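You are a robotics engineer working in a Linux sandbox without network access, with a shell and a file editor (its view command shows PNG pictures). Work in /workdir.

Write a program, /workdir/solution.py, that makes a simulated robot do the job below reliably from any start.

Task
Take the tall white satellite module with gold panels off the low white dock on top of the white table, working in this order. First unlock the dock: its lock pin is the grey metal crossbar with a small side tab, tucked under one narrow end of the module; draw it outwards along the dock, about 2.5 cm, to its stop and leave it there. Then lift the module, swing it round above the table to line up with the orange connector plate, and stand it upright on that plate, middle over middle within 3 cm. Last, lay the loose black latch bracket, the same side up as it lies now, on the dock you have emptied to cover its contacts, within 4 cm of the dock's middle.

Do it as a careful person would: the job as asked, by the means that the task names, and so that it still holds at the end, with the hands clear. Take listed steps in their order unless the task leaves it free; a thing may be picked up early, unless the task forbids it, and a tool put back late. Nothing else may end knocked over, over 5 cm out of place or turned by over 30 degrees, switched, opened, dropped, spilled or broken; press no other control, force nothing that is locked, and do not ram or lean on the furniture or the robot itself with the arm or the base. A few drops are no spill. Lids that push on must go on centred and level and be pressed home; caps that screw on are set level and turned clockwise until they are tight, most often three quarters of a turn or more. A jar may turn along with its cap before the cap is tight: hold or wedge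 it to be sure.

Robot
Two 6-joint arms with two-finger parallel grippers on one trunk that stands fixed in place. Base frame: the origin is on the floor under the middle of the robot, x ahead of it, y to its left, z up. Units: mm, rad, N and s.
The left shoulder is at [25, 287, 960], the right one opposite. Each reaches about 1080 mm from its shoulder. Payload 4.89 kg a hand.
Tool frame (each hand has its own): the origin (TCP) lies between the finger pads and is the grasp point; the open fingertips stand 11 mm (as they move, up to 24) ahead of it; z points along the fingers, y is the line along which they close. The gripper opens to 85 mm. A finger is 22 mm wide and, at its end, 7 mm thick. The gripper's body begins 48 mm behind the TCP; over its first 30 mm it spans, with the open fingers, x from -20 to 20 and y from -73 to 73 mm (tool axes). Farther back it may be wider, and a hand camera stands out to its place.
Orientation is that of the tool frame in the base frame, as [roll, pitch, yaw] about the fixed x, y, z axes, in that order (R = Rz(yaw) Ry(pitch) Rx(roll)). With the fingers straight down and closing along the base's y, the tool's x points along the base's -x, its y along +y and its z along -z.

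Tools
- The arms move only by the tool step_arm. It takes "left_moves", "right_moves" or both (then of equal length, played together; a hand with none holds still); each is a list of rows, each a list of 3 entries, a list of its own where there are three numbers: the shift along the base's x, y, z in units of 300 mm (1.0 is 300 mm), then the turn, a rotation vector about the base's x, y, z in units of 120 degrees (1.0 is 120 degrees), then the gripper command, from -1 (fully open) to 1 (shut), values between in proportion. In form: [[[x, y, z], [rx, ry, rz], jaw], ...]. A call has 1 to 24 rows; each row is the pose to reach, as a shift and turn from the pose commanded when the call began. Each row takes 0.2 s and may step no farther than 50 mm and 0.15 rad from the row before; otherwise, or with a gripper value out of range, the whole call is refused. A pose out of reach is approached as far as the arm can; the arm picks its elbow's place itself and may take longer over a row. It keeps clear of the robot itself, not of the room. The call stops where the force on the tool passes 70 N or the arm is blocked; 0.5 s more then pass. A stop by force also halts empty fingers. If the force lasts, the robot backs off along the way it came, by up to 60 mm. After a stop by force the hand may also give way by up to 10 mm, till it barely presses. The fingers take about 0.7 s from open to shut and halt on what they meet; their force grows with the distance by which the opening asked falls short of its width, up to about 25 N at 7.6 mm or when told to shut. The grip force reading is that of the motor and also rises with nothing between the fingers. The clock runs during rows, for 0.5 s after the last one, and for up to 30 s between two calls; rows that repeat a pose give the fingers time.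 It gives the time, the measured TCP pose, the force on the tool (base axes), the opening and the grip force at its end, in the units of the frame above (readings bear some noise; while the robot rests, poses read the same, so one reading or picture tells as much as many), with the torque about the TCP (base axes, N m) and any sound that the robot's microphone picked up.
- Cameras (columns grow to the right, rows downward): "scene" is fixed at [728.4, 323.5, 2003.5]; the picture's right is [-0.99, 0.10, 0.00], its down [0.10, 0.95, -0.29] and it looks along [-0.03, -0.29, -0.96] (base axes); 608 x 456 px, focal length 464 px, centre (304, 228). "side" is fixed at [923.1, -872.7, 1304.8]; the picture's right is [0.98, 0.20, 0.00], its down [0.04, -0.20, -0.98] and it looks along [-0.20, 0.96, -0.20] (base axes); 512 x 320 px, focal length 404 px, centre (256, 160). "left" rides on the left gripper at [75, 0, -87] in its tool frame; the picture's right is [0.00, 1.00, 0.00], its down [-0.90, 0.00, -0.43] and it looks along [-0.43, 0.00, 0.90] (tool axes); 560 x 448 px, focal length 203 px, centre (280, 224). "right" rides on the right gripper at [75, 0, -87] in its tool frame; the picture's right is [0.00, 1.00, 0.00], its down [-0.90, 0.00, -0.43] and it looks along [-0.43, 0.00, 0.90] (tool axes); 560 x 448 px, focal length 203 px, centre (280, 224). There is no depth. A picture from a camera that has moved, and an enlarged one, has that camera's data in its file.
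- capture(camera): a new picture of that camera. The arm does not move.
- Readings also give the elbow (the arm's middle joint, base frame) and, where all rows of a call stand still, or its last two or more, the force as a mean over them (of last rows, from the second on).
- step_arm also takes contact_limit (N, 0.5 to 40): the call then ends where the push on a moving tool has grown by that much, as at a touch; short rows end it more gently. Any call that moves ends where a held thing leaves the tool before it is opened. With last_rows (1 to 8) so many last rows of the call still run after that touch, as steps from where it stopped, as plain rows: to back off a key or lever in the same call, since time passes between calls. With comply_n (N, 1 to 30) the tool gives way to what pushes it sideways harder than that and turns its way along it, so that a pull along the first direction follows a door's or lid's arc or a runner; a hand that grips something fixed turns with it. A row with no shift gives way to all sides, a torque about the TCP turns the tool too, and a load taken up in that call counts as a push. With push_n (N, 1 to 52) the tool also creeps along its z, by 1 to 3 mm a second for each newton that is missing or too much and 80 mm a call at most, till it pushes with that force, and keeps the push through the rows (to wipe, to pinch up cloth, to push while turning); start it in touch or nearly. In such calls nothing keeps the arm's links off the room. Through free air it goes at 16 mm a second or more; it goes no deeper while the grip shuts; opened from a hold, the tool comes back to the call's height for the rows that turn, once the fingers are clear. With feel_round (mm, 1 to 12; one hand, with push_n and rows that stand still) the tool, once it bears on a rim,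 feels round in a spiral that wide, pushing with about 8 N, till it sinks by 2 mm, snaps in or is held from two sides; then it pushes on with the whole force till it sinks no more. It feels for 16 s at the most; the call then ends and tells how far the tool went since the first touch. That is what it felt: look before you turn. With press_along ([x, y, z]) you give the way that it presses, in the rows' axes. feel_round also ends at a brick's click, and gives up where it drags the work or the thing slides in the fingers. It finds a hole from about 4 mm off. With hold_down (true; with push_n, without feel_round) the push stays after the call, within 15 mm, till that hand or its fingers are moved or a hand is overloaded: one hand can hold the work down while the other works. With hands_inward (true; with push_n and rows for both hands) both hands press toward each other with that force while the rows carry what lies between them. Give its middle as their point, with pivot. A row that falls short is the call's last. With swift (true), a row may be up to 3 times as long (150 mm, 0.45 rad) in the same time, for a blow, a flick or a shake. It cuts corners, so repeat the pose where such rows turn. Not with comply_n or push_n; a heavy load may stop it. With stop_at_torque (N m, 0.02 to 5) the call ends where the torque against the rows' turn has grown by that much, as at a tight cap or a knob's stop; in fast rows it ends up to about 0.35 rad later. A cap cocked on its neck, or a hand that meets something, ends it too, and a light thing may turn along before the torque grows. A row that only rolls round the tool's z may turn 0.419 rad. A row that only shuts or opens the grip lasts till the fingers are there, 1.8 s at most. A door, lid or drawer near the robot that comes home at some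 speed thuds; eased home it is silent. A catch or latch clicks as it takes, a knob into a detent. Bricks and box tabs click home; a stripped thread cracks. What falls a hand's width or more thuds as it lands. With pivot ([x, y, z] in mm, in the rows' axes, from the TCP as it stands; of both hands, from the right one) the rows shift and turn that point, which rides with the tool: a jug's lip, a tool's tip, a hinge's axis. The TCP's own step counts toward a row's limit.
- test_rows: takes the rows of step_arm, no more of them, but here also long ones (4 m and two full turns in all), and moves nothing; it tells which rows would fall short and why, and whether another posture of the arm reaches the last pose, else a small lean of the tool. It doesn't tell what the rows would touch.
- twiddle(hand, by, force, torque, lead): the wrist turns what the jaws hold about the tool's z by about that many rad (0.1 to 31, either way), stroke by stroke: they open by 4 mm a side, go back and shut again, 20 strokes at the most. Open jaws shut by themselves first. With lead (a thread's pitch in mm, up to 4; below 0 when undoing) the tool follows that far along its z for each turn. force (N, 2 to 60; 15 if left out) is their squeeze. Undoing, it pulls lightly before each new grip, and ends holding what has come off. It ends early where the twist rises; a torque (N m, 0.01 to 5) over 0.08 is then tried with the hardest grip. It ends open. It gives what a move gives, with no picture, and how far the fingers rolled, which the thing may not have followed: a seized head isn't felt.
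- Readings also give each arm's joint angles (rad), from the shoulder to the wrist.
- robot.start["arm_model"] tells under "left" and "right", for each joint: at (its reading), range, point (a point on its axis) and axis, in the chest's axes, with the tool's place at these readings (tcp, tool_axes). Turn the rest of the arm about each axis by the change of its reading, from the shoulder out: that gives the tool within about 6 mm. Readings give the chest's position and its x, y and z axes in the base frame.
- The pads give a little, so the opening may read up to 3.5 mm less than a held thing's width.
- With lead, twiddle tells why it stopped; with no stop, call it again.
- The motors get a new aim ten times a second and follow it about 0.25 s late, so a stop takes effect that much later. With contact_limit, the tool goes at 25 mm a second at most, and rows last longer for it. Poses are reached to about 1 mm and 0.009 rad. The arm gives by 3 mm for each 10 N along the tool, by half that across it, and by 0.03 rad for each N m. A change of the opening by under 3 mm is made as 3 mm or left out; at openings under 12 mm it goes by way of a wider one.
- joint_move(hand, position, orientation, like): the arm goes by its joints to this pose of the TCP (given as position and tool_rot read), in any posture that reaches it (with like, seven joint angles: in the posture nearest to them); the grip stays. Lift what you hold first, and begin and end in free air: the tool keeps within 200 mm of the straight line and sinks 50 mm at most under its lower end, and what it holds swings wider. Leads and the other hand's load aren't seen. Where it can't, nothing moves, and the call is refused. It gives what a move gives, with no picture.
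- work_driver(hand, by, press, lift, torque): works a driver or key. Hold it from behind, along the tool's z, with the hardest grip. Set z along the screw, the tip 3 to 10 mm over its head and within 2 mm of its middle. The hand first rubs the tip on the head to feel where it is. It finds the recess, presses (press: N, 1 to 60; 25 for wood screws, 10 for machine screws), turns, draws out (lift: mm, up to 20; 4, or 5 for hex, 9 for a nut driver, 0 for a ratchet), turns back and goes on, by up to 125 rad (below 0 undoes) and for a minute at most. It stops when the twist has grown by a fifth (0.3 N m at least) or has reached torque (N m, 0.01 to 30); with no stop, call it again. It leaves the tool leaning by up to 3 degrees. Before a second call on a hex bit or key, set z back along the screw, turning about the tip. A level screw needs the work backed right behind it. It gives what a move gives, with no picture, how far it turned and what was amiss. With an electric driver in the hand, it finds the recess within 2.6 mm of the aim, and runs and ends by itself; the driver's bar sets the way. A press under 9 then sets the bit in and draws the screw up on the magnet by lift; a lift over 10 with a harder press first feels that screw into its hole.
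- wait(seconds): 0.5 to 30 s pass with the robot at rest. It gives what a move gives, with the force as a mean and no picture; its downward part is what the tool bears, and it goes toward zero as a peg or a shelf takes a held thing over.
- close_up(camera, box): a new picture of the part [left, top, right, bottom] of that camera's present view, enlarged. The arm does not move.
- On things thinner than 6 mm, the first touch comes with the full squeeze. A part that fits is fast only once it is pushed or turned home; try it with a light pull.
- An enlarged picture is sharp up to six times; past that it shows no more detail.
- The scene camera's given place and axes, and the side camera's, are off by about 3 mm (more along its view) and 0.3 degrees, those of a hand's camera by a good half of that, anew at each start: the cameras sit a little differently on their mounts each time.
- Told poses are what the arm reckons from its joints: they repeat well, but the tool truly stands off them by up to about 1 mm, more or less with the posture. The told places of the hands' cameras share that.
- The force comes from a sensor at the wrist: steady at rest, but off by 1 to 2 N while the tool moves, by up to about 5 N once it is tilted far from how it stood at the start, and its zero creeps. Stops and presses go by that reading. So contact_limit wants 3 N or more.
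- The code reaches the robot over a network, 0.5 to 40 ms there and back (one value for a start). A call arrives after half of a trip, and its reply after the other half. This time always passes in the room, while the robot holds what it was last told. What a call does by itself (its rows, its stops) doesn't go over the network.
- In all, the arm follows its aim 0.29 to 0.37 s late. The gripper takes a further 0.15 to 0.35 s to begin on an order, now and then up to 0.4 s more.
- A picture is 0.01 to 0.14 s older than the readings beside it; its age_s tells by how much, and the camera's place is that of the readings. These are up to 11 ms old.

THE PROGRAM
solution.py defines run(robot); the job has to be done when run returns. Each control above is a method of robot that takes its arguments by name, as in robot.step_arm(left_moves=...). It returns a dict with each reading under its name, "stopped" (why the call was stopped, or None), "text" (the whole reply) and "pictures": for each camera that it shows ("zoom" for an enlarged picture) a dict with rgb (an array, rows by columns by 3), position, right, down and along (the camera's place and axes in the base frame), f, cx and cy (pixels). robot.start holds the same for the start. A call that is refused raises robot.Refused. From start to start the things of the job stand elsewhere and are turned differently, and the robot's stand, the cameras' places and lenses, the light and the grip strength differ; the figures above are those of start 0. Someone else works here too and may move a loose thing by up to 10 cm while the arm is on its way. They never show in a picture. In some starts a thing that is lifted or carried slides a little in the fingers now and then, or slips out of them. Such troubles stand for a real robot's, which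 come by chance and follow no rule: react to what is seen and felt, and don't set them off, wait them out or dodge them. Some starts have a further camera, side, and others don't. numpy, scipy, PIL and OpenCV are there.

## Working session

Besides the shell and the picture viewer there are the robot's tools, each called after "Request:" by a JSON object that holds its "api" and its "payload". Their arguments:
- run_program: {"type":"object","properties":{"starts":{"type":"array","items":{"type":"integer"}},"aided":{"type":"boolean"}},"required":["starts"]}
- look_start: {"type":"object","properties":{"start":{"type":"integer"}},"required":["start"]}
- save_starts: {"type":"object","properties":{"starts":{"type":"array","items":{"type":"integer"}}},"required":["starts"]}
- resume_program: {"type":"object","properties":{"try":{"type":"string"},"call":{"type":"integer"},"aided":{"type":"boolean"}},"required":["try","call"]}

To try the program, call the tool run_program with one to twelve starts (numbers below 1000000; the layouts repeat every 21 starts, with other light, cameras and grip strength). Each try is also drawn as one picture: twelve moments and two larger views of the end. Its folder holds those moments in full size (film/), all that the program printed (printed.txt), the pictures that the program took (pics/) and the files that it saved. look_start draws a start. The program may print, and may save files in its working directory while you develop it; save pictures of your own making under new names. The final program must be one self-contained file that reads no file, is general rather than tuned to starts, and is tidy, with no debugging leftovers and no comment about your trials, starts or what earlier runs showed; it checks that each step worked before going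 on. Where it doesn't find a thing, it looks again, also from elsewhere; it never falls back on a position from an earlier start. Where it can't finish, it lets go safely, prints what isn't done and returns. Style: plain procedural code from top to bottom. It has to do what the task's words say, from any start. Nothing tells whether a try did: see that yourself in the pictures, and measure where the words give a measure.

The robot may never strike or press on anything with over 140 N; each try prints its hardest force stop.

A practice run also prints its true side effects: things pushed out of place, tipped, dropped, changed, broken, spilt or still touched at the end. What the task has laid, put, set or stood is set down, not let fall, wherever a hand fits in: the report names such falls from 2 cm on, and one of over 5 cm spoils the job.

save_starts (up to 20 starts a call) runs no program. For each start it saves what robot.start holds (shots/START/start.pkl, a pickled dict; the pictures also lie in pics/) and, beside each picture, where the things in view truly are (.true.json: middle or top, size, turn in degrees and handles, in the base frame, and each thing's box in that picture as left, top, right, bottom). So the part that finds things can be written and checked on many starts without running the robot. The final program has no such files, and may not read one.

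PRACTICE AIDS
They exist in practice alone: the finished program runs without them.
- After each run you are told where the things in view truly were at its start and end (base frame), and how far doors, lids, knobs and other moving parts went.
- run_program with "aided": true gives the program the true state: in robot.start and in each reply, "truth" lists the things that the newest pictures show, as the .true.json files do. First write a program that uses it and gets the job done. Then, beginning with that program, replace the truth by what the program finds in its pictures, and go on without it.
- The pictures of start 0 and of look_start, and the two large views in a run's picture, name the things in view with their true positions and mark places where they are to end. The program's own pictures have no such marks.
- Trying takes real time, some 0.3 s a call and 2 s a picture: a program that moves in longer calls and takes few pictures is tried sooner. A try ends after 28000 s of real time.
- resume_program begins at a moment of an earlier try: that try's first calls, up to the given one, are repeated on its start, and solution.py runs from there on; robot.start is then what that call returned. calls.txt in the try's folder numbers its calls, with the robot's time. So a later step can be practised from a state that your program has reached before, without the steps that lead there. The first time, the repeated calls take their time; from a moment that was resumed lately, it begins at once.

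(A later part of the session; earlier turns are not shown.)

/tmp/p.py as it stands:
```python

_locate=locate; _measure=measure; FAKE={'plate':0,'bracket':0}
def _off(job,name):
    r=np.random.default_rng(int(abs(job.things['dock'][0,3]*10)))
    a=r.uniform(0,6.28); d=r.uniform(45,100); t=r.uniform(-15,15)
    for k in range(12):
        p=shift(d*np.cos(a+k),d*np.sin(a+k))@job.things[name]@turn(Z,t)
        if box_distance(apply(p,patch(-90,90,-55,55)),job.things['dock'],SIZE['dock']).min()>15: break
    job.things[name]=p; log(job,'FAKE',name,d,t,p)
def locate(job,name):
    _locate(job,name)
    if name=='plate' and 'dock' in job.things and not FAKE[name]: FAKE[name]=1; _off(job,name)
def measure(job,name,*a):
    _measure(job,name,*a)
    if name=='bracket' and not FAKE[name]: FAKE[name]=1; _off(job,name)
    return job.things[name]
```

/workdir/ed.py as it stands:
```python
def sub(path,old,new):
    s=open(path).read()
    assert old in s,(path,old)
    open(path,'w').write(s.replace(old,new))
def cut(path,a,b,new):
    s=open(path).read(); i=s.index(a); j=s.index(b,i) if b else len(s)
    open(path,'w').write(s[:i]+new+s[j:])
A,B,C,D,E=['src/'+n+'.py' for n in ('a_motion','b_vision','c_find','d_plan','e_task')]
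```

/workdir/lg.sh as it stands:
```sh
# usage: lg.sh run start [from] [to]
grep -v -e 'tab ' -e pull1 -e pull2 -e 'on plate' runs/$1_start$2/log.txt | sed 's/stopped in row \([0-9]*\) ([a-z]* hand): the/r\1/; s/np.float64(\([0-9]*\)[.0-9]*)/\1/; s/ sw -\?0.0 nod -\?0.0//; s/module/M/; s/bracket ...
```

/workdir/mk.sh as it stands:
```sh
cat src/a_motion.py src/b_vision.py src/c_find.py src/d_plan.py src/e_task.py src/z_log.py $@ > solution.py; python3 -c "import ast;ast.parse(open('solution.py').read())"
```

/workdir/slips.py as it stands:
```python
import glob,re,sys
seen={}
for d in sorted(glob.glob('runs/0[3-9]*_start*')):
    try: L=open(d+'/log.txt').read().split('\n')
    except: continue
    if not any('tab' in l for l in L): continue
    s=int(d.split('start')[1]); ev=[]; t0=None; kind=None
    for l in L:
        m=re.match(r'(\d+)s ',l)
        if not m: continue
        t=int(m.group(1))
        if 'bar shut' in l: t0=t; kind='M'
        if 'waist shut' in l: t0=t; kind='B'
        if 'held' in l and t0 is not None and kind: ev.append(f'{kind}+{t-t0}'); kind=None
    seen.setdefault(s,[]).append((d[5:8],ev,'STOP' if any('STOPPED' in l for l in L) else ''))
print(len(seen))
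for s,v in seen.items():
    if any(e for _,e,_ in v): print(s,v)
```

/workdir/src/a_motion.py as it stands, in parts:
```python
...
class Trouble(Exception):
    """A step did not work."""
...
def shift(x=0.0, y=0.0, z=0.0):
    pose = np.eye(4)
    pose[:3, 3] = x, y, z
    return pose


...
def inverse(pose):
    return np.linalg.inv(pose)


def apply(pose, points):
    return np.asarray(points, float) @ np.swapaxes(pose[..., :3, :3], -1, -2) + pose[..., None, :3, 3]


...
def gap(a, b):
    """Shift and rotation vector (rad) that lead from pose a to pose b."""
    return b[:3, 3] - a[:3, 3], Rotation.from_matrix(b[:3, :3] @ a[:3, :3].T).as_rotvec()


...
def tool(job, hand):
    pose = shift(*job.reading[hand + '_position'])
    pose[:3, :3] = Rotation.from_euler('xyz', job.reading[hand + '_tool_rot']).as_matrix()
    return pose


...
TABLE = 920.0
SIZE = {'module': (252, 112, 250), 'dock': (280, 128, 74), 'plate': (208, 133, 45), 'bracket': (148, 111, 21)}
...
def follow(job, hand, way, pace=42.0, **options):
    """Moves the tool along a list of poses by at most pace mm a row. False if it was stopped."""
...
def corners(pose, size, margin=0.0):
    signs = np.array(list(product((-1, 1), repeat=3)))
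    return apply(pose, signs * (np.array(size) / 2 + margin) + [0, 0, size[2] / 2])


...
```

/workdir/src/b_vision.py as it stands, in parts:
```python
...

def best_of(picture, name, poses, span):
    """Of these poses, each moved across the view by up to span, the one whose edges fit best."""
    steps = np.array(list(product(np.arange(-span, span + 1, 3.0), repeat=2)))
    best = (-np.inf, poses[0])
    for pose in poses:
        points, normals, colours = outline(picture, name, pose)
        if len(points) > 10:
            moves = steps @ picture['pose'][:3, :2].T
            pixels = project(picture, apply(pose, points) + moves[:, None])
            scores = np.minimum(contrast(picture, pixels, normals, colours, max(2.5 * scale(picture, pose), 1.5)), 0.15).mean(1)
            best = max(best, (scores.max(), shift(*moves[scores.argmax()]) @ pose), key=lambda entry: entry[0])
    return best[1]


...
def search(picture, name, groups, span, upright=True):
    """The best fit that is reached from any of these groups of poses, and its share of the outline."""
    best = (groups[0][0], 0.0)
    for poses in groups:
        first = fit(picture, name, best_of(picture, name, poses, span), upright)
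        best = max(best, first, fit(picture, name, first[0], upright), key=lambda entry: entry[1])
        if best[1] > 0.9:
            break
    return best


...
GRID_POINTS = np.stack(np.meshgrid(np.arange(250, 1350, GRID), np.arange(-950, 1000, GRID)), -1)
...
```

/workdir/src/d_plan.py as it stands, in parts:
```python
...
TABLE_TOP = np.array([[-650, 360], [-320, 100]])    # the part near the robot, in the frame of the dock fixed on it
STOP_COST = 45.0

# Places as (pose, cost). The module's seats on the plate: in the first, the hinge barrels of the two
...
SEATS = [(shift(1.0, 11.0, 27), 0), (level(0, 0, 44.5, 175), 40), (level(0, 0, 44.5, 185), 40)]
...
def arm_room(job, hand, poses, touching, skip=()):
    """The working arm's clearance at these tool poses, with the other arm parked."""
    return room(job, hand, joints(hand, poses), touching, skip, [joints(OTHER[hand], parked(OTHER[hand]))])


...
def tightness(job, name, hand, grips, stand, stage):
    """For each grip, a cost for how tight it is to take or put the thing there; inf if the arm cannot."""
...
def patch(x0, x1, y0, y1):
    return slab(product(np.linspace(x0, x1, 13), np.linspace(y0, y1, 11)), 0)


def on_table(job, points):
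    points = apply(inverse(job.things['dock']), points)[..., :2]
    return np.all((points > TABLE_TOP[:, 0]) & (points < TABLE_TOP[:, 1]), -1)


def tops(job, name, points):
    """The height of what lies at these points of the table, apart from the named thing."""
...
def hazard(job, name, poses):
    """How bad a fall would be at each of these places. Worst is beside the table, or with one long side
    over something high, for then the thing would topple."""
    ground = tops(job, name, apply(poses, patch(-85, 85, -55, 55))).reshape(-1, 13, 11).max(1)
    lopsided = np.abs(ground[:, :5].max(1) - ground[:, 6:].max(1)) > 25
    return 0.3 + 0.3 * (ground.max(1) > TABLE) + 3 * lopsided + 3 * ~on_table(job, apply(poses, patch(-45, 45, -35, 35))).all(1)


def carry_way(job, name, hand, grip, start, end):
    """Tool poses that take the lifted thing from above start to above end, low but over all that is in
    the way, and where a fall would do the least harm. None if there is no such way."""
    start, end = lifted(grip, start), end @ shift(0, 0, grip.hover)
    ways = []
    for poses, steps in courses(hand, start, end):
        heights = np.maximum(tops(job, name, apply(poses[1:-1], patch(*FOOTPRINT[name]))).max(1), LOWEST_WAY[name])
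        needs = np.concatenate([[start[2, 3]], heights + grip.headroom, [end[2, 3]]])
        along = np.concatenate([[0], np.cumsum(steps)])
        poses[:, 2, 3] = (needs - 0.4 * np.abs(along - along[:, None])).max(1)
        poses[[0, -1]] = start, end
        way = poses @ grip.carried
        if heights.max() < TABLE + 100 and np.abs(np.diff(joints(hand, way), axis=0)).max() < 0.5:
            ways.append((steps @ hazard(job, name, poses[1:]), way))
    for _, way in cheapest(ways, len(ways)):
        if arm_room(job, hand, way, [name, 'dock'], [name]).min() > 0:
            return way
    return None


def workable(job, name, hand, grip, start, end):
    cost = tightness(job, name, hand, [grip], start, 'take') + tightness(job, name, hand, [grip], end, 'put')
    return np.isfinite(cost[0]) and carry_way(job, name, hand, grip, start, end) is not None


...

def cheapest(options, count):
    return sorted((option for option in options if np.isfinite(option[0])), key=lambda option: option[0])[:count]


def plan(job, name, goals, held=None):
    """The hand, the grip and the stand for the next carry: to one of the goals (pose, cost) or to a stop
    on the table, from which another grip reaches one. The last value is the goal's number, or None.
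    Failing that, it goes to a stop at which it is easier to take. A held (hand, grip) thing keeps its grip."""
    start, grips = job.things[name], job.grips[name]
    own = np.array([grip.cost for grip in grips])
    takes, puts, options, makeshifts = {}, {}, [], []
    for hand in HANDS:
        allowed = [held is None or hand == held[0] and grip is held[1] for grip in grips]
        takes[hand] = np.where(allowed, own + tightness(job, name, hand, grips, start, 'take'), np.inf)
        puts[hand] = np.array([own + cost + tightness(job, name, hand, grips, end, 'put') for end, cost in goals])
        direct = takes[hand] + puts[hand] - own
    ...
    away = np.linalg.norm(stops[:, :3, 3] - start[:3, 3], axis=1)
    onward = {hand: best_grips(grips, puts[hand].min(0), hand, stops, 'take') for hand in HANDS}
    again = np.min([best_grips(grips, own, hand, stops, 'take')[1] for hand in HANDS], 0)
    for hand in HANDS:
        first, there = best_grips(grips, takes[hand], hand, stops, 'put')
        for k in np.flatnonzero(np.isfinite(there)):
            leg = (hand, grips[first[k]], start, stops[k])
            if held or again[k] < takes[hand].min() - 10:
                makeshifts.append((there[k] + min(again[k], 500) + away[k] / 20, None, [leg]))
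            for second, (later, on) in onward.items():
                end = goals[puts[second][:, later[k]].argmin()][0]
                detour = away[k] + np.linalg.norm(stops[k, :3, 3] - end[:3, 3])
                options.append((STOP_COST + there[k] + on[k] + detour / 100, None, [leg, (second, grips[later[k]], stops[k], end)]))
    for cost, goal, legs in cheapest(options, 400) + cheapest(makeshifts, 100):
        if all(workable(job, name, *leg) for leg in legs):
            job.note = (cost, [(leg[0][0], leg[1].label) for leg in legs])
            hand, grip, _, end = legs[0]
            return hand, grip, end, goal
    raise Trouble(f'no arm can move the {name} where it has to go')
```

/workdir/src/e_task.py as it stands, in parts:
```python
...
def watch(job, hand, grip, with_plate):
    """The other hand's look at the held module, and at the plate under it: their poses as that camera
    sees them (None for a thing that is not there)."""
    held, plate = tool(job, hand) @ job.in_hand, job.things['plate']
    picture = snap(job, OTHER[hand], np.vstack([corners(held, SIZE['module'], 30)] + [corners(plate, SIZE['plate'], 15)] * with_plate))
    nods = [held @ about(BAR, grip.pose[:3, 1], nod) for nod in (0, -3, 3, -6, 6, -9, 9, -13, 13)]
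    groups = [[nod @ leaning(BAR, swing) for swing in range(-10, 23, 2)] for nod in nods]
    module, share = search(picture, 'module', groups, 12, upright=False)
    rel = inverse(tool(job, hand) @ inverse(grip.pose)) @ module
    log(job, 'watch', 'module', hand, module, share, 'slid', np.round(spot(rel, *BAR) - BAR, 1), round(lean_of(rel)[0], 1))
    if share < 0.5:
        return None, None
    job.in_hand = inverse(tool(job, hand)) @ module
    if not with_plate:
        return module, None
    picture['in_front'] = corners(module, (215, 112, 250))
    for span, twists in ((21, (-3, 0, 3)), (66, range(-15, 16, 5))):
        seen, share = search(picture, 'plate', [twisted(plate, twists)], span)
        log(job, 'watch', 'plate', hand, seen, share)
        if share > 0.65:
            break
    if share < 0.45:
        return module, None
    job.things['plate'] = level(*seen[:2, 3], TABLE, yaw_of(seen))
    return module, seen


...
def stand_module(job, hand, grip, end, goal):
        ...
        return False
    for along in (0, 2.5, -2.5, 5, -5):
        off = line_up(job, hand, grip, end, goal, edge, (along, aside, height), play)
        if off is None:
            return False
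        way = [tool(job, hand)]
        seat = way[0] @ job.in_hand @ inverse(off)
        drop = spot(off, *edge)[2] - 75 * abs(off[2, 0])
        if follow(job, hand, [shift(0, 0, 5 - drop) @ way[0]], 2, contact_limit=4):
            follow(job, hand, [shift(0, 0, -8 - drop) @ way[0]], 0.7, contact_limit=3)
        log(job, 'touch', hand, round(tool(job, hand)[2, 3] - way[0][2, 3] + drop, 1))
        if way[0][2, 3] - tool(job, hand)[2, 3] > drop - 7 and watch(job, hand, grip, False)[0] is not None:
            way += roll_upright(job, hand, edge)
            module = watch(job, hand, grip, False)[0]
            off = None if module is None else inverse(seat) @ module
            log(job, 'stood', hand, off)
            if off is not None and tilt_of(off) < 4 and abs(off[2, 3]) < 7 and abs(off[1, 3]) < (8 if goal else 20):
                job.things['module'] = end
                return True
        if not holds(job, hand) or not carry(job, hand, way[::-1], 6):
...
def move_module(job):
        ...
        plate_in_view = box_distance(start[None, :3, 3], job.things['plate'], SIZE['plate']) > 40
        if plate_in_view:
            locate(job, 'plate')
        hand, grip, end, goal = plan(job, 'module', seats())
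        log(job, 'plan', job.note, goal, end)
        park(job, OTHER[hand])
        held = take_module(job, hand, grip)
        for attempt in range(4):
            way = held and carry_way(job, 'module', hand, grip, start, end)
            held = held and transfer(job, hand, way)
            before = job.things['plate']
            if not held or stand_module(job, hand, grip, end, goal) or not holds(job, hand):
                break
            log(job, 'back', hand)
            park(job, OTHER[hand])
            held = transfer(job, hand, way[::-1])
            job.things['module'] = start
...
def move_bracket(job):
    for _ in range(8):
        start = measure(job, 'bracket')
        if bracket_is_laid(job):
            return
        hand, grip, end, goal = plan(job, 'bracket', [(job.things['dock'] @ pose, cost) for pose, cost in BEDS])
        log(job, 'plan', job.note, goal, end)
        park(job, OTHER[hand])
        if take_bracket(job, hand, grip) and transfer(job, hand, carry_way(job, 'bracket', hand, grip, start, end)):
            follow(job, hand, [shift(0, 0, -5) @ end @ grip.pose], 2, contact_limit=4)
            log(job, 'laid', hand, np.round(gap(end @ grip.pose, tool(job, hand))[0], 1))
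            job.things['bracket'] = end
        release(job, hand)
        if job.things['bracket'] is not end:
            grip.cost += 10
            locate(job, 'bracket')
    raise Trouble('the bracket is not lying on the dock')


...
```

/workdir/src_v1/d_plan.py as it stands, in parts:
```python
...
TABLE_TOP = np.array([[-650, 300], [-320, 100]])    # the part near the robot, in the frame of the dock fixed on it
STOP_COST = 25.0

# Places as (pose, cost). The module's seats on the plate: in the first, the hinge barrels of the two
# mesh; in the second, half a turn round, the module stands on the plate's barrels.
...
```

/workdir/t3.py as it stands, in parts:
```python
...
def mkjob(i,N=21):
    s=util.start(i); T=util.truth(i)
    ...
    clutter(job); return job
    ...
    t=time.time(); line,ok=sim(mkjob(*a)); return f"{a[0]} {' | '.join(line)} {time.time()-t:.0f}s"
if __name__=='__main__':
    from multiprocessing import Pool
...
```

```bash
cd /workdir; cat vz.py | head -20; cat > t21.py <<'E'
from t3 import *
def prof(job,name,way,grip):
    poses=way@inverse(grip.carried)
    steps=np.maximum(np.linalg.norm(np.diff(poses[:,:3,3],axis=0),axis=1),[320*np.linalg.norm(gap(a,b)[1]) for a,b in zip(poses,poses[1:])])
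    h=hazard(job,name,poses[1:])
    ground = tops(job, name, apply(poses[1:], patch(-85, 85, -55, 55))).reshape(-1, 13, 11).max(1)
    lop=np.abs(ground[:, :5].max(1) - ground[:, 6:].max(1)) > 25
    off=~on_table(job, apply(poses[1:], patch(-45, 45, -35, 35))).all(1)
    return steps.sum(),steps@lop,steps@off,poses
def one3(i):
    job=mkjob(i,30); out=[]; W=[]
    for leg in range(3):
        start=job.things['module']
        hand,grip,end,goal=plan(job,'module',[(job.things['plate']@p,c) for p,c in SEATS])
        way=carry_way(job,'module',hand,grip,start,end)
        L,lop,off,poses=prof(job,'module',way,grip); W.append(poses)
        out.append(f"{hand[0]}{grip.label} g{goal} L{L:.0f} lop{lop:.0f} off{off:.0f}")
        job.things['module']=end
        if goal is not None: break
    im=np.full((400,400,3),255,np.uint8); D=inverse(job.things['dock'])
    def px(p): q=apply(D,p); return np.round(np.c_[250+q[:,0]*0.3,150-q[:,1]*0.3]).astype(np.int32)
    g=GRID_POINTS[job.clutter]; 
    for p in px(np.c_[g,0*g[:,0]]):
        if 0<=p[0]<400 and 0<=p[1]<400: im[p[1],p[0]]=(210,210,210)
    cv2.polylines(im,[px(apply(job.things['dock'],[[-650,-320,0],[360,-320,0],[360,100,0],[-650,100,0]]))],True,(0,0,0))
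    for n in ('dock','plate','bracket'): cv2.polylines(im,[cv2.convexHull(px(corners(job.things[n],SIZE[n])))],True,(255,100,0),2)
    for k,poses in enumerate(W):
        for p in poses[::4]: cv2.polylines(im,[px(apply(p,[[-85,-55,0],[85,-55,0],[85,55,0],[-85,55,0]]))],True,[(0,0,255),(0,150,0),(200,0,200)][k])
    cv2.putText(im,str(i),(5,20),0,0.6,(0,0,0))
    return f"{i} "+' | '.join(out),im[60:320]
if __name__=='__main__':
    from multiprocessing import Pool
    R=Pool().map(one3,range(21))
    for l,_ in R: print(l)
    ims=[im for _,im in R]+[R[0][1]*0]*3
    for k in range(len(ims)): cv2.putText(ims[k],str(k),(5,20),0,0.6,(0,0,0))
    Image.fromarray(np.vstack([np.hstack(ims[k:k+4]) for k in range(0,24,4)])).save('v/ways.png')
E
OMP_NUM_THREADS=1 python3 t21.py; nproc
```

```text
from solution import *
import solution as S
from PIL import Image
import util,pickle,glob
def draw(p,name,pose,shapes=None,span=2):
    im=p['rgb'].copy()
    pts,n,seen,found=edges(p,name,pose,span); px=project(p,apply(pose,pts))
    miss=np.abs(dot(px-seen,n))
    for a,f,m in zip(px,found,miss):
        cv2.circle(im,tuple(int(v) for v in np.round(a*8)),10,(0,255,0) if f and m<max(1,.8*scale(p,pose)) else (255,255,0) if f else (255,0,255),-1,cv2.LINE_AA,3)
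    return im
def views():
    out=[]
    for d in sorted(glob.glob('runs/*/views.pkl')):
        th,vs=pickle.load(open(d,'rb'))
        for i,(n,p) in enumerate(vs):
            if n!='all': out.append((d.split('/')[1]+':'+str(i),n,p,th[n]))
    return out
0 r(30, -40, 0, 0) gNone L265 lop83 off0 | l(25, 0, 0, 0) g0 L272 lop10 off0
1 l(30, 10, 26, 0) g0 L584 lop12 off0
2 r(30, -10, 0, 0) gNone L463 lop124 off0 | l(25, 0, 0, 0) g0 L353 lop5 off0
3 r(30, -40, 59, 0) gNone L312 lop60 off0 | l(25, 40, 0, 0) g0 L250 lop85 off0
4 r(30, -10, 0, 0) gNone L494 lop56 off0 | l(30, 0, 0, 0) g0 L879 lop49 off776
5 l(25, 0, 0, 0) g0 L762 lop21 off0
6 r(30, -10, 0, 0) g0 L432 lop108 off0
7 r(30, -10, 0, 0) g0 L501 lop0 off0
8 l(25, 20, 0, 0) g0 L373 lop161 off0
9 r(30, -10, 0, 0) g0 L515 lop22 off0
10 r(30, -40, 26, 0) gNone L313 lop103 off0 | l(30, 0, 0, 0) g0 L589 lop152 off91
11 l(30, 0, 0, 0) g0 L337 lop94 off0
12 r(35, 0, 0, 0) g1 L436 lop98 off0
13 r(25, 0, 0, 0) gNone L592 lop29 off0 | l(25, -20, 0, 0) g0 L389 lop73 off40
14 r(30, 20, 0, 0) g2 L559 lop118 off0
15 r(30, -40, 59, 0) gNone L341 lop111 off0 | l(30, -20, 0, 0) g1 L514 lop56 off396
16 r(25, -20, 0, 0) gNone L324 lop114 off0 | l(25, 0, 0, 0) g0 L195 lop72 off0
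17 r(30, 0, 0, 0) gNone L400 lop64 off0 | l(25, 0, 0, 0) g0 L377 lop7 off0
18 l(25, 0, 0, 0) g0 L720 lop60 off0
19 l(35, 0, 16, 0) g0 L503 lop140 off0
20 r(30, -10, 0, 0) gNone L354 lop80 off0 | l(25, 0, 0, 0) g1 L407 lop0 off0
2
```

View /workdir/v/ways.png

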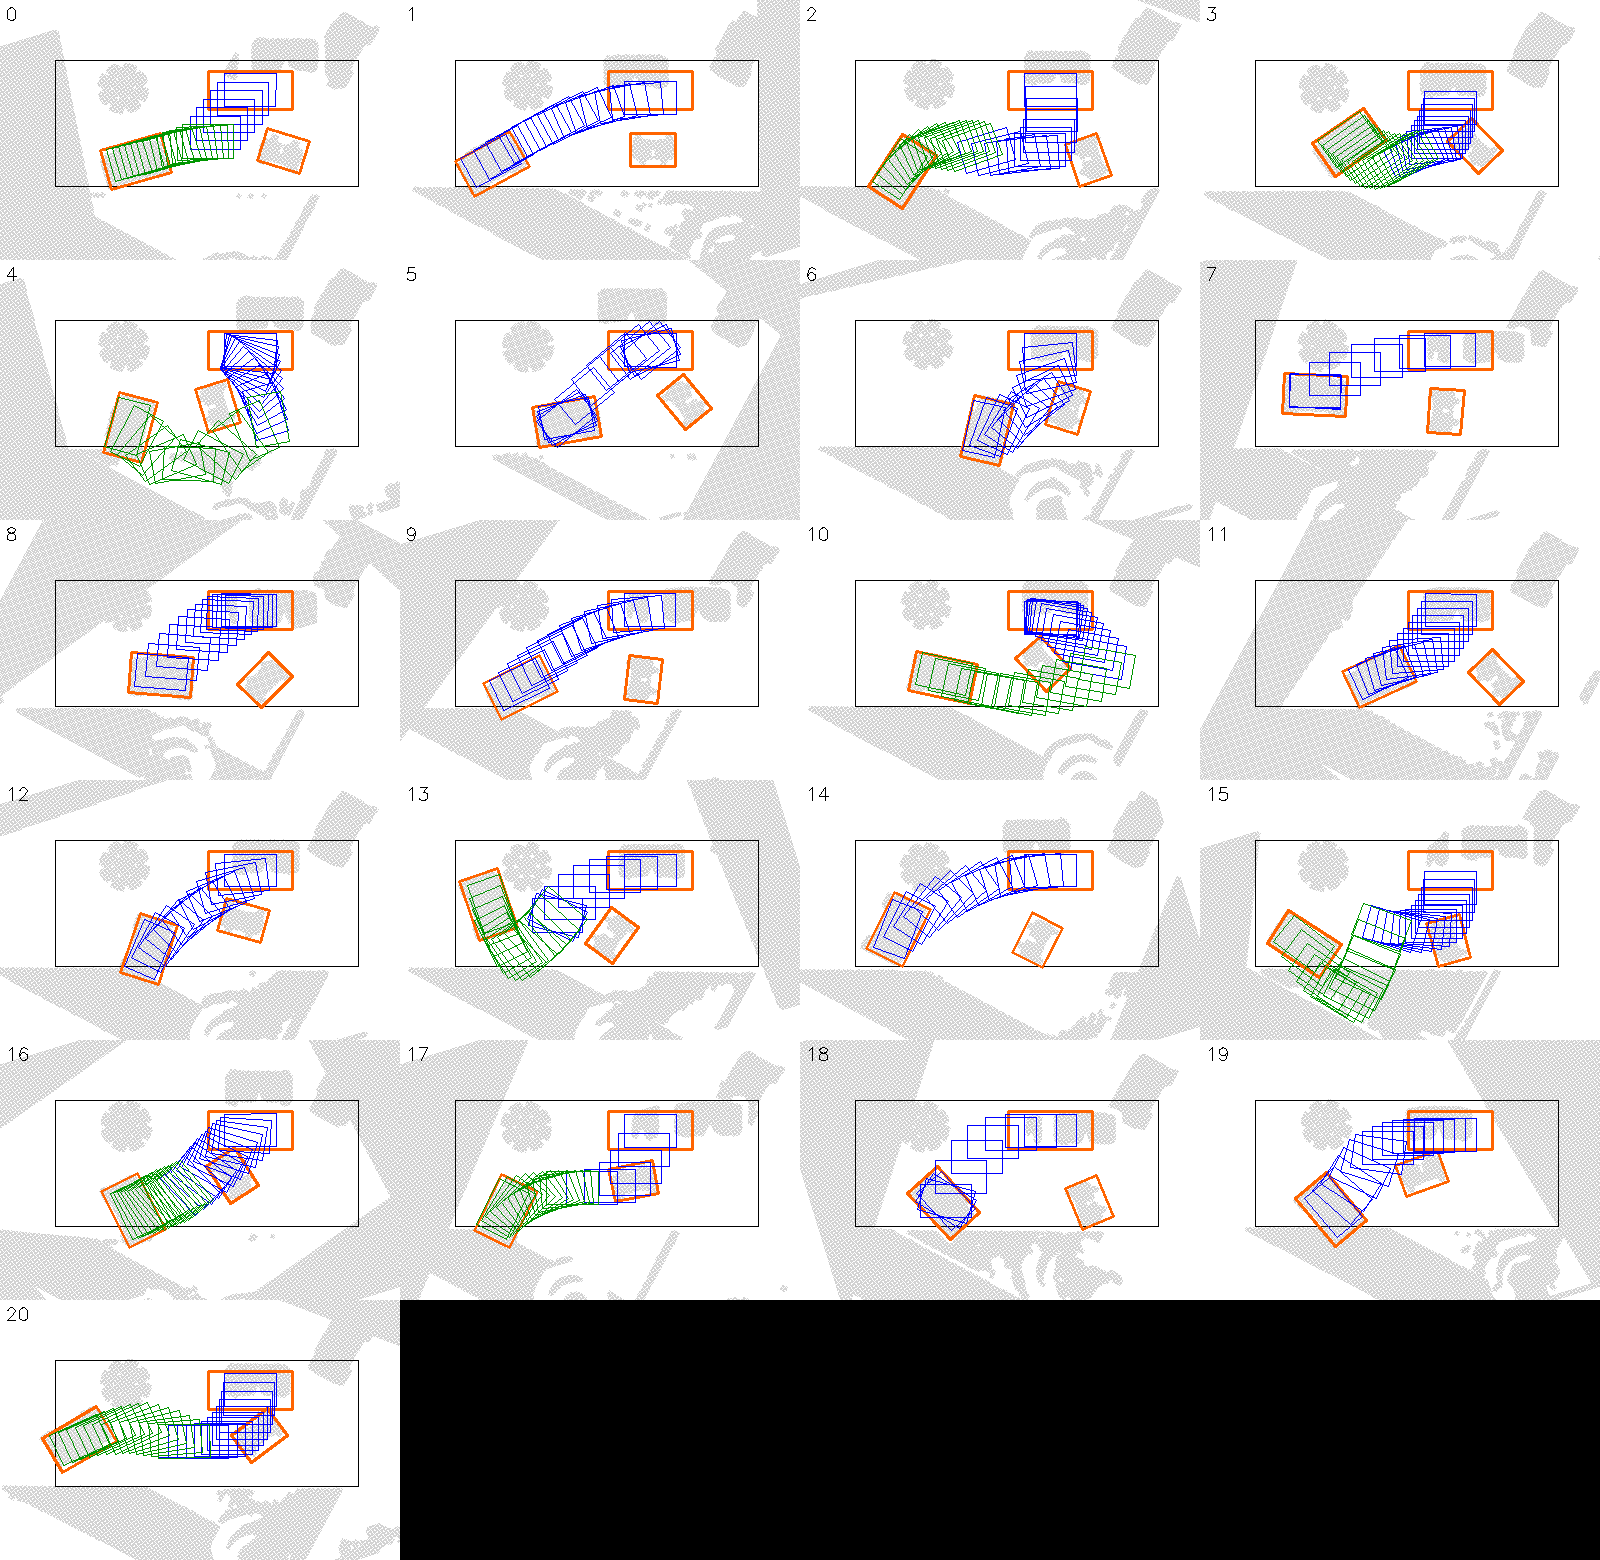

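```bash
cd /workdir; grep -h ' touch ' runs/07[2-9]*/log.txt | grep -v early | awk '{v=int($4); c[v]++; if($0!~/stopped/) n++} END{for(k in c) printf "%s:%s ",k,c[k]; print "nostop",n}'; cat > /tmp/e.py <<'E'
import sys; sys.path.insert(0,'/workdir')
from ed import *
sub(C,'''def best_of(picture, name, poses, span):
    """Of these poses, each moved across the view by up to span, the one whose edges fit best."""
    steps = np.array(list(product(np.arange(-span, span + 1, 3.0), repeat=2)))
''','XX') if False else None
import re
for P in (B,C):
    s=open(P).read()
    if 'def best_of' in s:
        sub(P,'''def best_of(picture, name, poses, span):
    """Of these poses, each moved across the view by up to span, the one whose edges fit best."""
    steps = np.array(list(product(np.arange(-span, span + 1, 3.0), repeat=2)))
''','''def best_of(picture, name, poses, span, upright):
    """Of these poses, each moved by up to span (along the table if upright, else across the view), the one whose edges fit best."""
    steps = np.array(list(product(np.arange(-span, span + 1, 3.0), repeat=2)))
    moves = steps @ (np.array([X, Y]) if upright else picture['pose'][:3, :2].T)
''')
        sub(P,"            moves = steps @ picture['pose'][:3, :2].T\n","")
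        sub(P,"best_of(picture, name, poses, span), upright)","best_of(picture, name, poses, span, upright), upright)")
sub(E,"(66, range(-15, 16, 5))","(102, range(-20, 21, 5))")
sub(E,"    if share < 0.45:\n        return module, None","    if share < 0.45 or abs(seen[2, 3] - TABLE) > 12:\n        return module, None")
sub(E,'''        if follow(job, hand, [shift(0, 0, 5 - drop) @ way[0]], 2, contact_limit=4):
            follow(job, hand, [shift(0, 0, -8 - drop) @ way[0]], 0.7, contact_limit=3)
''','''        in_air = (follow(job, hand, [shift(0, 0, 5 - drop) @ way[0]], 2, contact_limit=4)
                  and follow(job, hand, [shift(0, 0, -10 - drop) @ way[0]], 0.7, contact_limit=3))
''')
sub(E,"        if way[0][2, 3] - tool(job, hand)[2, 3] > drop - 7 and watch(","        if not in_air and way[0][2, 3] - tool(job, hand)[2, 3] > drop - 7 and watch(")
sub(E,"way = held and carry_way(job, 'module', hand, grip, start, end)","way = held and carry_way(job, 'module', hand, grip, start, end)[1]")
sub(E,"carry_way(job, 'bracket', hand, grip, start, end)):","carry_way(job, 'bracket', hand, grip, start, end)[1]):")
sub(D,"STOP_COST = 45.0\n","STOP_COST = 25.0\nFALL_COST = {'module': 0.12, 'bracket': 0.02}   # for each millimetre of the way and unit of hazard\n")
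sub(D,'''    the way, and where a fall would do the least harm. None if there is no such way."""''','''    the way, and where a fall would do the least harm; before them, that way's cost (inf if there is none)."""''')
sub(D,"ways.append((steps @ hazard(job, name, poses[1:]), way))","ways.append((FALL_COST[name] * steps @ hazard(job, name, poses[1:]), way))")
sub(D,'''    for _, way in cheapest(ways, len(ways)):
        if arm_room(job, hand, way, [name, 'dock'], [name]).min() > 0:
            return way
    return None


def workable(job, name, hand, grip, start, end):
    cost = tightness(job, name, hand, [grip], start, 'take') + tightness(job, name, hand, [grip], end, 'put')
    return np.isfinite(cost[0]) and carry_way(job, name, hand, grip, start, end) is not None
''','''    for cost, way in cheapest(ways):
        if arm_room(job, hand, way, [name, 'dock'], [name]).min() > 0:
            return cost, way
    return np.inf, None


def way_cost(job, name, legs):
    """The cost of the ways of these carries, each given as (hand, grip, start, end); inf if one cannot be done."""
    for hand, grip, start, end in legs:
        if np.isinf(tightness(job, name, hand, [grip], start, 'take') + tightness(job, name, hand, [grip], end, 'put'))[0]:
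            return np.inf
    return sum(carry_way(job, name, *leg)[0] for leg in legs)
''')
sub(D,'''def cheapest(options, count):
    return sorted((option for option in options if np.isfinite(option[0])), key=lambda option: option[0])[:count]
''','''def cheapest(options):
    return sorted((option for option in options if np.isfinite(option[0])), key=lambda option: option[0])
''')
sub(D,"    Failing that, it goes to a stop at which it is easier to take. A held","    If all that is too awkward, it goes to a stop at which it is easier to take. A held")
sub(D,"makeshifts.append((there[k] + min(again[k], 500) + away[k] / 20, None, [leg]))","makeshifts.append((MAKESHIFT_COST + there[k] + min(again[k], 500) + away[k] / 20, None, [leg]))")
sub(D,"STOP_COST = 25.0\n","STOP_COST, MAKESHIFT_COST = 25.0, 170.0\n")
sub(D,"detour / 100","detour / 25")
cut(D,"    for cost, goal, legs in cheapest(options, 400)",None,'''    plans = []
    for offers, enough in ((cheapest(options)[:400], 30), (cheapest(makeshifts)[:100], 8)):
        count = len(plans)
        for cost, goal, legs in offers:
            if len(plans) < count + enough and all(cost < total for total, *_ in plans):
                plans = cheapest([*plans, (cost + way_cost(job, name, legs), goal, legs)])
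    if not plans:
        raise Trouble(f'no arm can move the {name} where it has to go')
    cost, goal, legs = plans[0]
    job.note = (cost, [(leg[0][0], leg[1].label) for leg in legs])
    hand, grip, _, end = legs[0]
    return hand, grip, end, goal
''')
E
python3 /tmp/e.py; sh mk.sh; sed -i 's/way=carry_way(job,.module.,hand,grip,start,end)/&[1]/; s/out.append(f"{hand\[0\]}{grip.label} g{goal}/out.append(f"{hand[0]}{grip.label} c{job.note[0]:.0f} n{len(job.note[1])} g{goal}/' t21.py; time OMP_NUM_THREADS=1 python3 t21.py
```

```text
-8:1 -1:15 -3:4 -2:5 0:29 1:7 2:1 3:2 4:1 13:3 14:3 15:3 17:1 nostop 1
0 r(30, -40, 0, 0) c120 n2 gNone L270 lop66 off0 | l(25, 0, 0, 0) c19 n1 g0 L312 lop0 off0
1 l(30, 10, 26, 0) c56 n1 g0 L584 lop12 off0
2 r(30, -10, 0, 0) c113 n2 gNone L378 lop65 off0 | l(25, 0, 0, 0) c21 n1 g0 L307 lop6 off0
3 r(30, -40, 59, 0) c204 n2 gNone L255 lop61 off0 | l(25, 40, 0, 0) c60 n1 g0 L352 lop70 off0
4 r(30, -10, 0, 0) c144 n2 gNone L310 lop67 off0 | l(30, 20, 0, 0) c47 n1 g0 L627 lop0 off0
5 l(30, 0, 0, 0) c59 n1 g0 L811 lop0 off0
6 r(35, -10, 0, 0) c59 n1 g0 L430 lop54 off0
7 r(30, -10, 0, 0) c36 n1 g0 L501 lop0 off0
8 l(25, 30, 0, 0) c69 n1 g0 L825 lop0 off0
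9 r(30, -10, 13, 0) c42 n1 g0 L508 lop0 off0
10 r(30, -40, 26, 0) c183 n2 gNone L288 lop104 off0 | l(30, 10, 0, 0) c40 n1 g0 L563 lop0 off0
11 l(30, -10, 0, 0) c48 n1 g0 L352 lop60 off0
12 r(35, 0, 16, 0) c102 n1 g1 L435 lop44 off0
13 r(25, -20, 0, 0) c112 n2 gNone L856 lop0 off0 | l(25, -20, 0, 0) c19 n1 g0 L255 lop0 off0
14 r(30, 30, 26, 0) c123 n1 g1 L550 lop69 off0
15 r(30, -40, 59, 0) c241 n2 gNone L306 lop117 off0 | l(30, -20, 0, 0) c68 n1 g2 L317 lop12 off0
16 r(25, -40, 0, 0) c140 n2 gNone L370 lop48 off0 | l(30, -10, 0, 0) c39 n1 g0 L210 lop70 off0
17 r(30, 0, 0, 0) c120 n2 gNone L391 lop7 off0 | l(25, 10, 0, 0) c44 n1 g0 L264 lop73 off0
18 l(25, 0, 0, 0) c72 n1 g0 L720 lop60 off0
19 l(35, 0, 16, 0) c100 n1 g0 L503 lop140 off0
20 r(30, -10, 0, 0) c162 n2 gNone L365 lop64 off0 | l(25, 0, 0, 0) c64 n1 g1 L405 lop7 off0
real	6m27.469s
user	11m54.446s
sys	0m19.456s
```

```bash
cd /workdir; sh mk.sh /tmp/p.py
```

```text
(no output)
```

Request:
{"api": "run_program", "payload": {"starts": [444,447,449,450,451,452,453,457]}}

```text
start 444: the program ran to its end; ended at 268 s after 87 calls; force stops 0; side effects: module tipped; picture: runs/080_start444/film.png
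truly, at the start (base frame, mm): corner dock lock pin middle [1001.0, -246.0, 985.0], slid to 26.0 (shut 0.0, open 26.0); satellite module middle [1034.0, -189.0, 1100.0], turned -107.0 degrees; spare connector plate middle [967.0, 184.0, 942.0], turned -72.0 degrees; small latch bracket middle [832.0, -214.0, 930.0], turned -153.0 degrees; corner dock middle [1034.0, -189.0, 956.0], turned -107.0 degrees
truly, at the end (base frame, mm): corner dock lock pin middle [993.0, -271.0, 985.0], slid to -0.0 (shut 0.0, open 26.0); satellite module middle [784.0, -82.0, 983.0], turned -131.0 degrees; spare connector plate middle [967.0, 184.0, 942.0], turned -72.0 degrees; small latch bracket middle [793.0, -224.0, 930.0], turned -149.0 degrees; corner dock middle [1034.0, -189.0, 956.0], turned -107.0 degrees
truly, parts that move: corner dock lock pin slides from 0 (shut) to 26 (open) mm: 26 at the start, -0 to 26 on the way, -0 at the end
Stopped: the module was not found. Not done: stand the module on the plate; lay the bracket on the dock; check that the module still stands on the plate

start 447: the program ran to its end; ended at 403 s after 125 calls; force stops 0; side effects: none; picture: runs/080_start447/film.png
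truly, at the start (base frame, mm): corner dock lock pin middle [859.0, -246.0, 985.0], slid to 26.0 (shut 0.0, open 26.0); satellite module middle [892.0, -189.0, 1100.0], turned -107.0 degrees; spare connector plate middle [700.0, 91.0, 942.0], turned -30.0 degrees; small latch bracket middle [692.0, -188.0, 930.0], turned -34.0 degrees; corner dock middle [892.0, -189.0, 956.0], turned -107.0 degrees
truly, at the end (base frame, mm): corner dock lock pin middle [852.0, -271.0, 985.0], slid to -0.0 (shut 0.0, open 26.0); satellite module middle [703.0, 102.0, 1072.0], turned -31.0 degrees; spare connector plate middle [700.0, 91.0, 942.0], turned -30.0 degrees; small latch bracket middle [891.0, -186.0, 1005.0], turned 73.0 degrees; corner dock middle [892.0, -189.0, 956.0], turned -107.0 degrees
truly, parts that move: corner dock lock pin slides from 0 (shut) to 26 (open) mm: 26 at the start, -0 to 26 on the way, -0 at the end; corner dock contact block slides from 0 (shut) to 3 (open) mm: -0 at the start, -0 to 1.2 on the way, -0 at the end

start 449: the program ran to its end; ended at 248 s after 95 calls; force stops 0; side effects: none; picture: runs/080_start449/film.png
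truly, at the start (base frame, mm): corner dock lock pin middle [932.0, 183.0, 985.0], slid to 26.0 (shut 0.0, open 26.0); satellite module middle [915.0, 247.0, 1100.0], turned -62.0 degrees; spare connector plate middle [585.0, 409.0, 942.0], turned -67.0 degrees; small latch bracket middle [732.0, 95.0, 930.0], turned 163.0 degrees; corner dock middle [915.0, 247.0, 956.0], turned -62.0 degrees
truly, at the end (base frame, mm): corner dock lock pin middle [944.0, 160.0, 985.0], slid to -0.0 (shut 0.0, open 26.0); satellite module middle [596.0, 414.0, 1072.0], turned -67.0 degrees; spare connector plate middle [585.0, 409.0, 942.0], turned -67.0 degrees; small latch bracket middle [915.0, 244.0, 1005.0], turned 117.0 degrees; corner dock middle [915.0, 247.0, 956.0], turned -62.0 degrees
truly, parts that move: corner dock lock pin slides from 0 (shut) to 26 (open) mm: 26 at the start, -0 to 26 on the way, -0 at the end; corner dock contact block slides from 0 (shut) to 3 (open) mm: -0 at the start, -0 to 1.5 on the way, -0 at the end

start 450: the program ran to its end; ended at 327 s after 105 calls; force stops 0; side effects: none; picture: runs/080_start450/film.png
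truly, at the start (base frame, mm): corner dock lock pin middle [860.0, -458.0, 985.0], slid to 26.0 (shut 0.0, open 26.0); satellite module middle [893.0, -401.0, 1100.0], turned -107.0 degrees; spare connector plate middle [774.0, 88.0, 942.0], turned -81.0 degrees; small latch bracket middle [680.0, -312.0, 930.0], turned -23.0 degrees; corner dock middle [893.0, -401.0, 956.0], turned -107.0 degrees
truly, at the end (base frame, mm): corner dock lock pin middle [852.0, -483.0, 985.0], slid to -0.0 (shut 0.0, open 26.0); satellite module middle [787.0, 88.0, 1072.0], turned -81.0 degrees; spare connector plate middle [774.0, 88.0, 942.0], turned -81.0 degrees; small latch bracket middle [895.0, -399.0, 1005.0], turned 73.0 degrees; corner dock middle [893.0, -401.0, 956.0], turned -107.0 degrees
truly, parts that move: corner dock lock pin slides from 0 (shut) to 26 (open) mm: 26 at the start, -0 to 26 on the way, -0 at the end; corner dock contact block slides from 0 (shut) to 3 (open) mm: -0 at the start, -0 to 1.5 on the way, -0 at the end

start 451: the program ran to its end; ended at 373 s after 97 calls; force stops 0; side effects: module tipped; module was dropped, not set down; picture: runs/080_start451/film.png
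truly, at the start (base frame, mm): corner dock lock pin middle [930.0, -105.0, 985.0], slid to 26.0 (shut 0.0, open 26.0); satellite module middle [963.0, -47.0, 1100.0], turned -107.0 degrees; spare connector plate middle [855.0, 360.0, 942.0], turned -119.0 degrees; small latch bracket middle [800.0, 28.0, 930.0], turned -154.0 degrees; corner dock middle [963.0, -47.0, 956.0], turned -107.0 degrees
truly, at the end (base frame, mm): corner dock lock pin middle [928.0, -112.0, 985.0], slid to 18.8 (shut 0.0, open 26.0); satellite module middle [1023.0, -424.0, 1015.0], turned 170.0 degrees; spare connector plate middle [855.0, 360.0, 942.0], turned -119.0 degrees; small latch bracket middle [800.0, 28.0, 930.0], turned -154.0 degrees; corner dock middle [963.0, -47.0, 956.0], turned -107.0 degrees
truly, parts that move: corner dock lock pin slides from 0 (shut) to 26 (open) mm: 26 at the start, -0 to 26 on the way, 18.8 at the end
Stopped: the module was not found. Not done: stand the module on the plate; lay the bracket on the dock; check that the module still stands on the plate

start 452: the program ran to its end; ended at 302 s after 98 calls; force stops 0; side effects: none; picture: runs/080_start452/film.png
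truly, at the start (base frame, mm): corner dock lock pin middle [733.0, 18.0, 985.0], slid to 26.0 (shut 0.0, open 26.0); satellite module middle [797.0, 35.0, 1100.0], turned -152.0 degrees; spare connector plate middle [903.0, 341.0, 942.0], turned -127.0 degrees; small latch bracket middle [559.0, 158.0, 930.0], turned 162.0 degrees; corner dock middle [797.0, 35.0, 956.0], turned -152.0 degrees; connector plate middle [597.0, -230.0, 942.0], turned -92.0 degrees
truly, at the end (base frame, mm): corner dock lock pin middle [710.0, 6.0, 985.0], slid to -0.0 (shut 0.0, open 26.0); satellite module middle [910.0, 332.0, 1072.0], turned -127.0 degrees; spare connector plate middle [903.0, 340.0, 942.0], turned -127.0 degrees; small latch bracket middle [798.0, 38.0, 1005.0], turned 28.0 degrees; corner dock middle [797.0, 35.0, 956.0], turned -152.0 degrees
truly, parts that move: corner dock lock pin slides from 0 (shut) to 26 (open) mm: 26 at the start, -0 to 26 on the way, -0 at the end; corner dock contact block slides from 0 (shut) to 3 (open) mm: -0 at the start, -0 to 1.7 on the way, -0 at the end

start 453: the program ran to its end; ended at 328 s after 91 calls; force stops 0; side effects: module tipped; module was dropped, not set down; picture: runs/080_start453/film.png
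truly, at the start (base frame, mm): corner dock lock pin middle [860.0, -317.0, 985.0], slid to 26.0 (shut 0.0, open 26.0); satellite module middle [893.0, -259.0, 1100.0], turned -107.0 degrees; spare connector plate middle [740.0, 140.0, 942.0], turned 145.0 degrees; small latch bracket middle [739.0, -189.0, 930.0], turned -122.0 degrees; corner dock middle [893.0, -259.0, 956.0], turned -107.0 degrees
truly, at the end (base frame, mm): corner dock lock pin middle [852.0, -342.0, 985.0], slid to -0.0 (shut 0.0, open 26.0); satellite module middle [607.0, -148.0, 978.0], turned -60.0 degrees; spare connector plate middle [740.0, 140.0, 942.0], turned 145.0 degrees; small latch bracket middle [739.0, -189.0, 930.0], turned -122.0 degrees; corner dock middle [893.0, -259.0, 956.0], turned -107.0 degrees
truly, parts that move: corner dock lock pin slides from 0 (shut) to 26 (open) mm: 26 at the start, -0 to 26 on the way, -0 at the end; corner dock contact block slides from 0 (shut) to 3 (open) mm: -0 at the start, -0 to -0 on the way, -0 at the end
Stopped: the module was not found. Not done: stand the module on the plate; lay the bracket on the dock; check that the module still stands on the plate

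start 457: the program ran to its end; ended at 356 s after 122 calls; force stops 0; side effects: none; picture: runs/080_start457/film.png
truly, at the start (base frame, mm): corner dock lock pin middle [859.0, -317.0, 985.0], slid to 26.0 (shut 0.0, open 26.0); satellite module middle [892.0, -260.0, 1100.0], turned -107.0 degrees; spare connector plate middle [752.0, 192.0, 942.0], turned -171.0 degrees; small latch bracket middle [767.0, -157.0, 930.0], turned 16.0 degrees; corner dock middle [892.0, -260.0, 956.0], turned -107.0 degrees
truly, at the end (base frame, mm): corner dock lock pin middle [852.0, -342.0, 985.0], slid to -0.0 (shut 0.0, open 26.0); satellite module middle [750.0, 181.0, 1072.0], turned -171.0 degrees; spare connector plate middle [751.0, 192.0, 942.0], turned -171.0 degrees; small latch bracket middle [891.0, -261.0, 1005.0], turned 73.0 degrees; corner dock middle [892.0, -260.0, 956.0], turned -107.0 degrees
truly, parts that move: corner dock lock pin slides from 0 (shut) to 26 (open) mm: 26 at the start, -0 to 26 on the way, -0 at the end; corner dock contact block slides from 0 (shut) to 3 (open) mm: -0 at the start, -0 to 1.5 on the way, -0 at the end
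```

```bash
cd /workdir; for s in 444 451 453; do echo == $s; grep -m1 'tab ' runs/080_start$s/log.txt; sh lg.sh 080 $s | grep -v -e 'sighting' -e inspect | head -16; done; python3 slips.py | tail -8
```

```text
== 444
22s tab right | F[-3, -4, 2] op 8.0 N 26.4 
42s FAKE plate 89.88 -9.74 [908.3 120.2 920.0 yaw -81.9]
42s plan (289, [('r', (35, -50, 56, 0))]) None [782.9 -390.5 920.0 yaw -177.2]
63s narrow R | F[-4, -2, 0] op 28.8 N 0.1 
66s deep R 1.00 | F[-2, -2, 0] op 29.2 N 0.4 r11 forc
67s bar shut R 1.00 | F[-3, -1, 2] op 27.5 N 26.7 
70s bar shut R -0.50 | F[-2, -1, 3] op 26.0 N 26.9 
74s    !! R r17 held thing L the tool | F[-3, -2, 0] op 0.0 N 19.9 stopped in row 17 (right hand): the held
74s release R | F[-3, -2, 0] op 0.0 N 19.9 r17 held
95s plan (216, [('r', (30, -40, 78, 0)), ('l', (35, 40, 0, 0))]) None [862.8 3.4 920.0 yaw -77.2]
112s narrow R | F[-3, -2, 0] op 27.9 N 0.0 
114s deep R -0.50 | F[-3, -1, 1] op 28.8 N 1.3 r12 forc
116s bar shut R 0.00 | F[-3, -1, 3] op 26.0 N 27.0 
120s    !! R r15 held thing L the tool | F[-4, -1, 2] op 0.0 N 16.5 stopped in row 15 (right hand): the held
120s release R | F[-4, -1, 2] op 0.0 N 16.5 r15 held
267s STOPPED the M was not found
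== 451
22s tab right | F[-2, 0, 0] op 8.0 N 20.8 
42s FAKE plate 51.62 -12.50 [807.2 335.7 920.0 yaw -131.8]
42s plan (257, [('r', (30, -40, 66, 0)), ('l', (30, -30, 0, 0))]) None [702.7 -208.6 920.0 yaw -167.3]
84s narrow R | F[-1, 0, -1] op 28.7 N 0.1 
87s deep R 1.40 | F[-1, 1, 0] op 29.6 N 1.3 r15 forc
88s bar shut R 0.00 | F[-4, 1, 1] op 26.0 N 20.9 
104s release R | F[-1, 0, -1] op 0.0 N 16.5 r10 held
372s STOPPED the M was not found
== 453
20s tab right | F[0, -2, 2] op 7.9 N 31.7 
39s FAKE plate 84.50 -1.35 [666.5 101.3 920.0 yaw 143.3]
39s plan (101, [('r', (30, -10, 0, 0))]) 2 [666.5 101.3 964.5 yaw -31.7]
74s narrow R | F[1, 1, 1] op 28.8 N 0.0 
76s deep R -1.80 | F[0, 1, 1] op 28.8 N 0.1 r11 forc
78s bar shut R -0.80 | F[-2, 2, 2] op 25.2 N 31.7 
106s    !! L 9.50  [ 0.97 -0.17  1.94  2.57  2.56  0.65] | F[1, 0, 0] op 85.1 N 0.0 
106s    why L hand would fall short: row 1 (row 1: the arm would meet the robot's body; short by 8.0 mm and 0.017 rad; no clear posture reaches the last pose from he
106s watch M R [654.6 77.6 999.3 yaw -31.9 sw 13.2 nod 0.3] 0.97 slid [ 3.5  6.4 -7.5] 7.50
106s watch plate R [666.5 101.3 920.0 yaw 140.3] 0.00
106s watch plate R [666.5 101.3 920.0 yaw 123.3] 0.00
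106s back R | F[0, 0, -14] op 26.5 N 32.3 
120s release R | F[0, 0, 0] op 0.0 N 26.0 r5 held 
125s    !! R 14.10  [ 0.24  0.85  0.02  1.24  1.29 -1.83] | F[0, 0, 0] op 48.4 N 0.0 
125s    why R hand would fall short: row 1 (row 1: joint 3 at its end (1 is at the shoulder); short by 8.0 mm and 0.0 rad; no clear posture reaches the last pose fro
326s STOPPED the M was not found
431 [('077', ['M+0'], '')]
435 [('078', ['M+4', 'M+221'], 'STOP'), ('079', ['M+2', 'M+3', 'M+2', 'M+10'], '')]
444 [('079', ['M+43'], 'STOP'), ('080', ['M+4', 'M+4'], 'STOP')]
447 [('079', ['M+53'], 'STOP'), ('080', [], '')]
448 [('079', ['B+1'], '')]
454 [('079', ['M+9'], 'STOP')]
451 [('080', ['M+16'], 'STOP')]
453 [('080', ['M+42'], 'STOP')]
```

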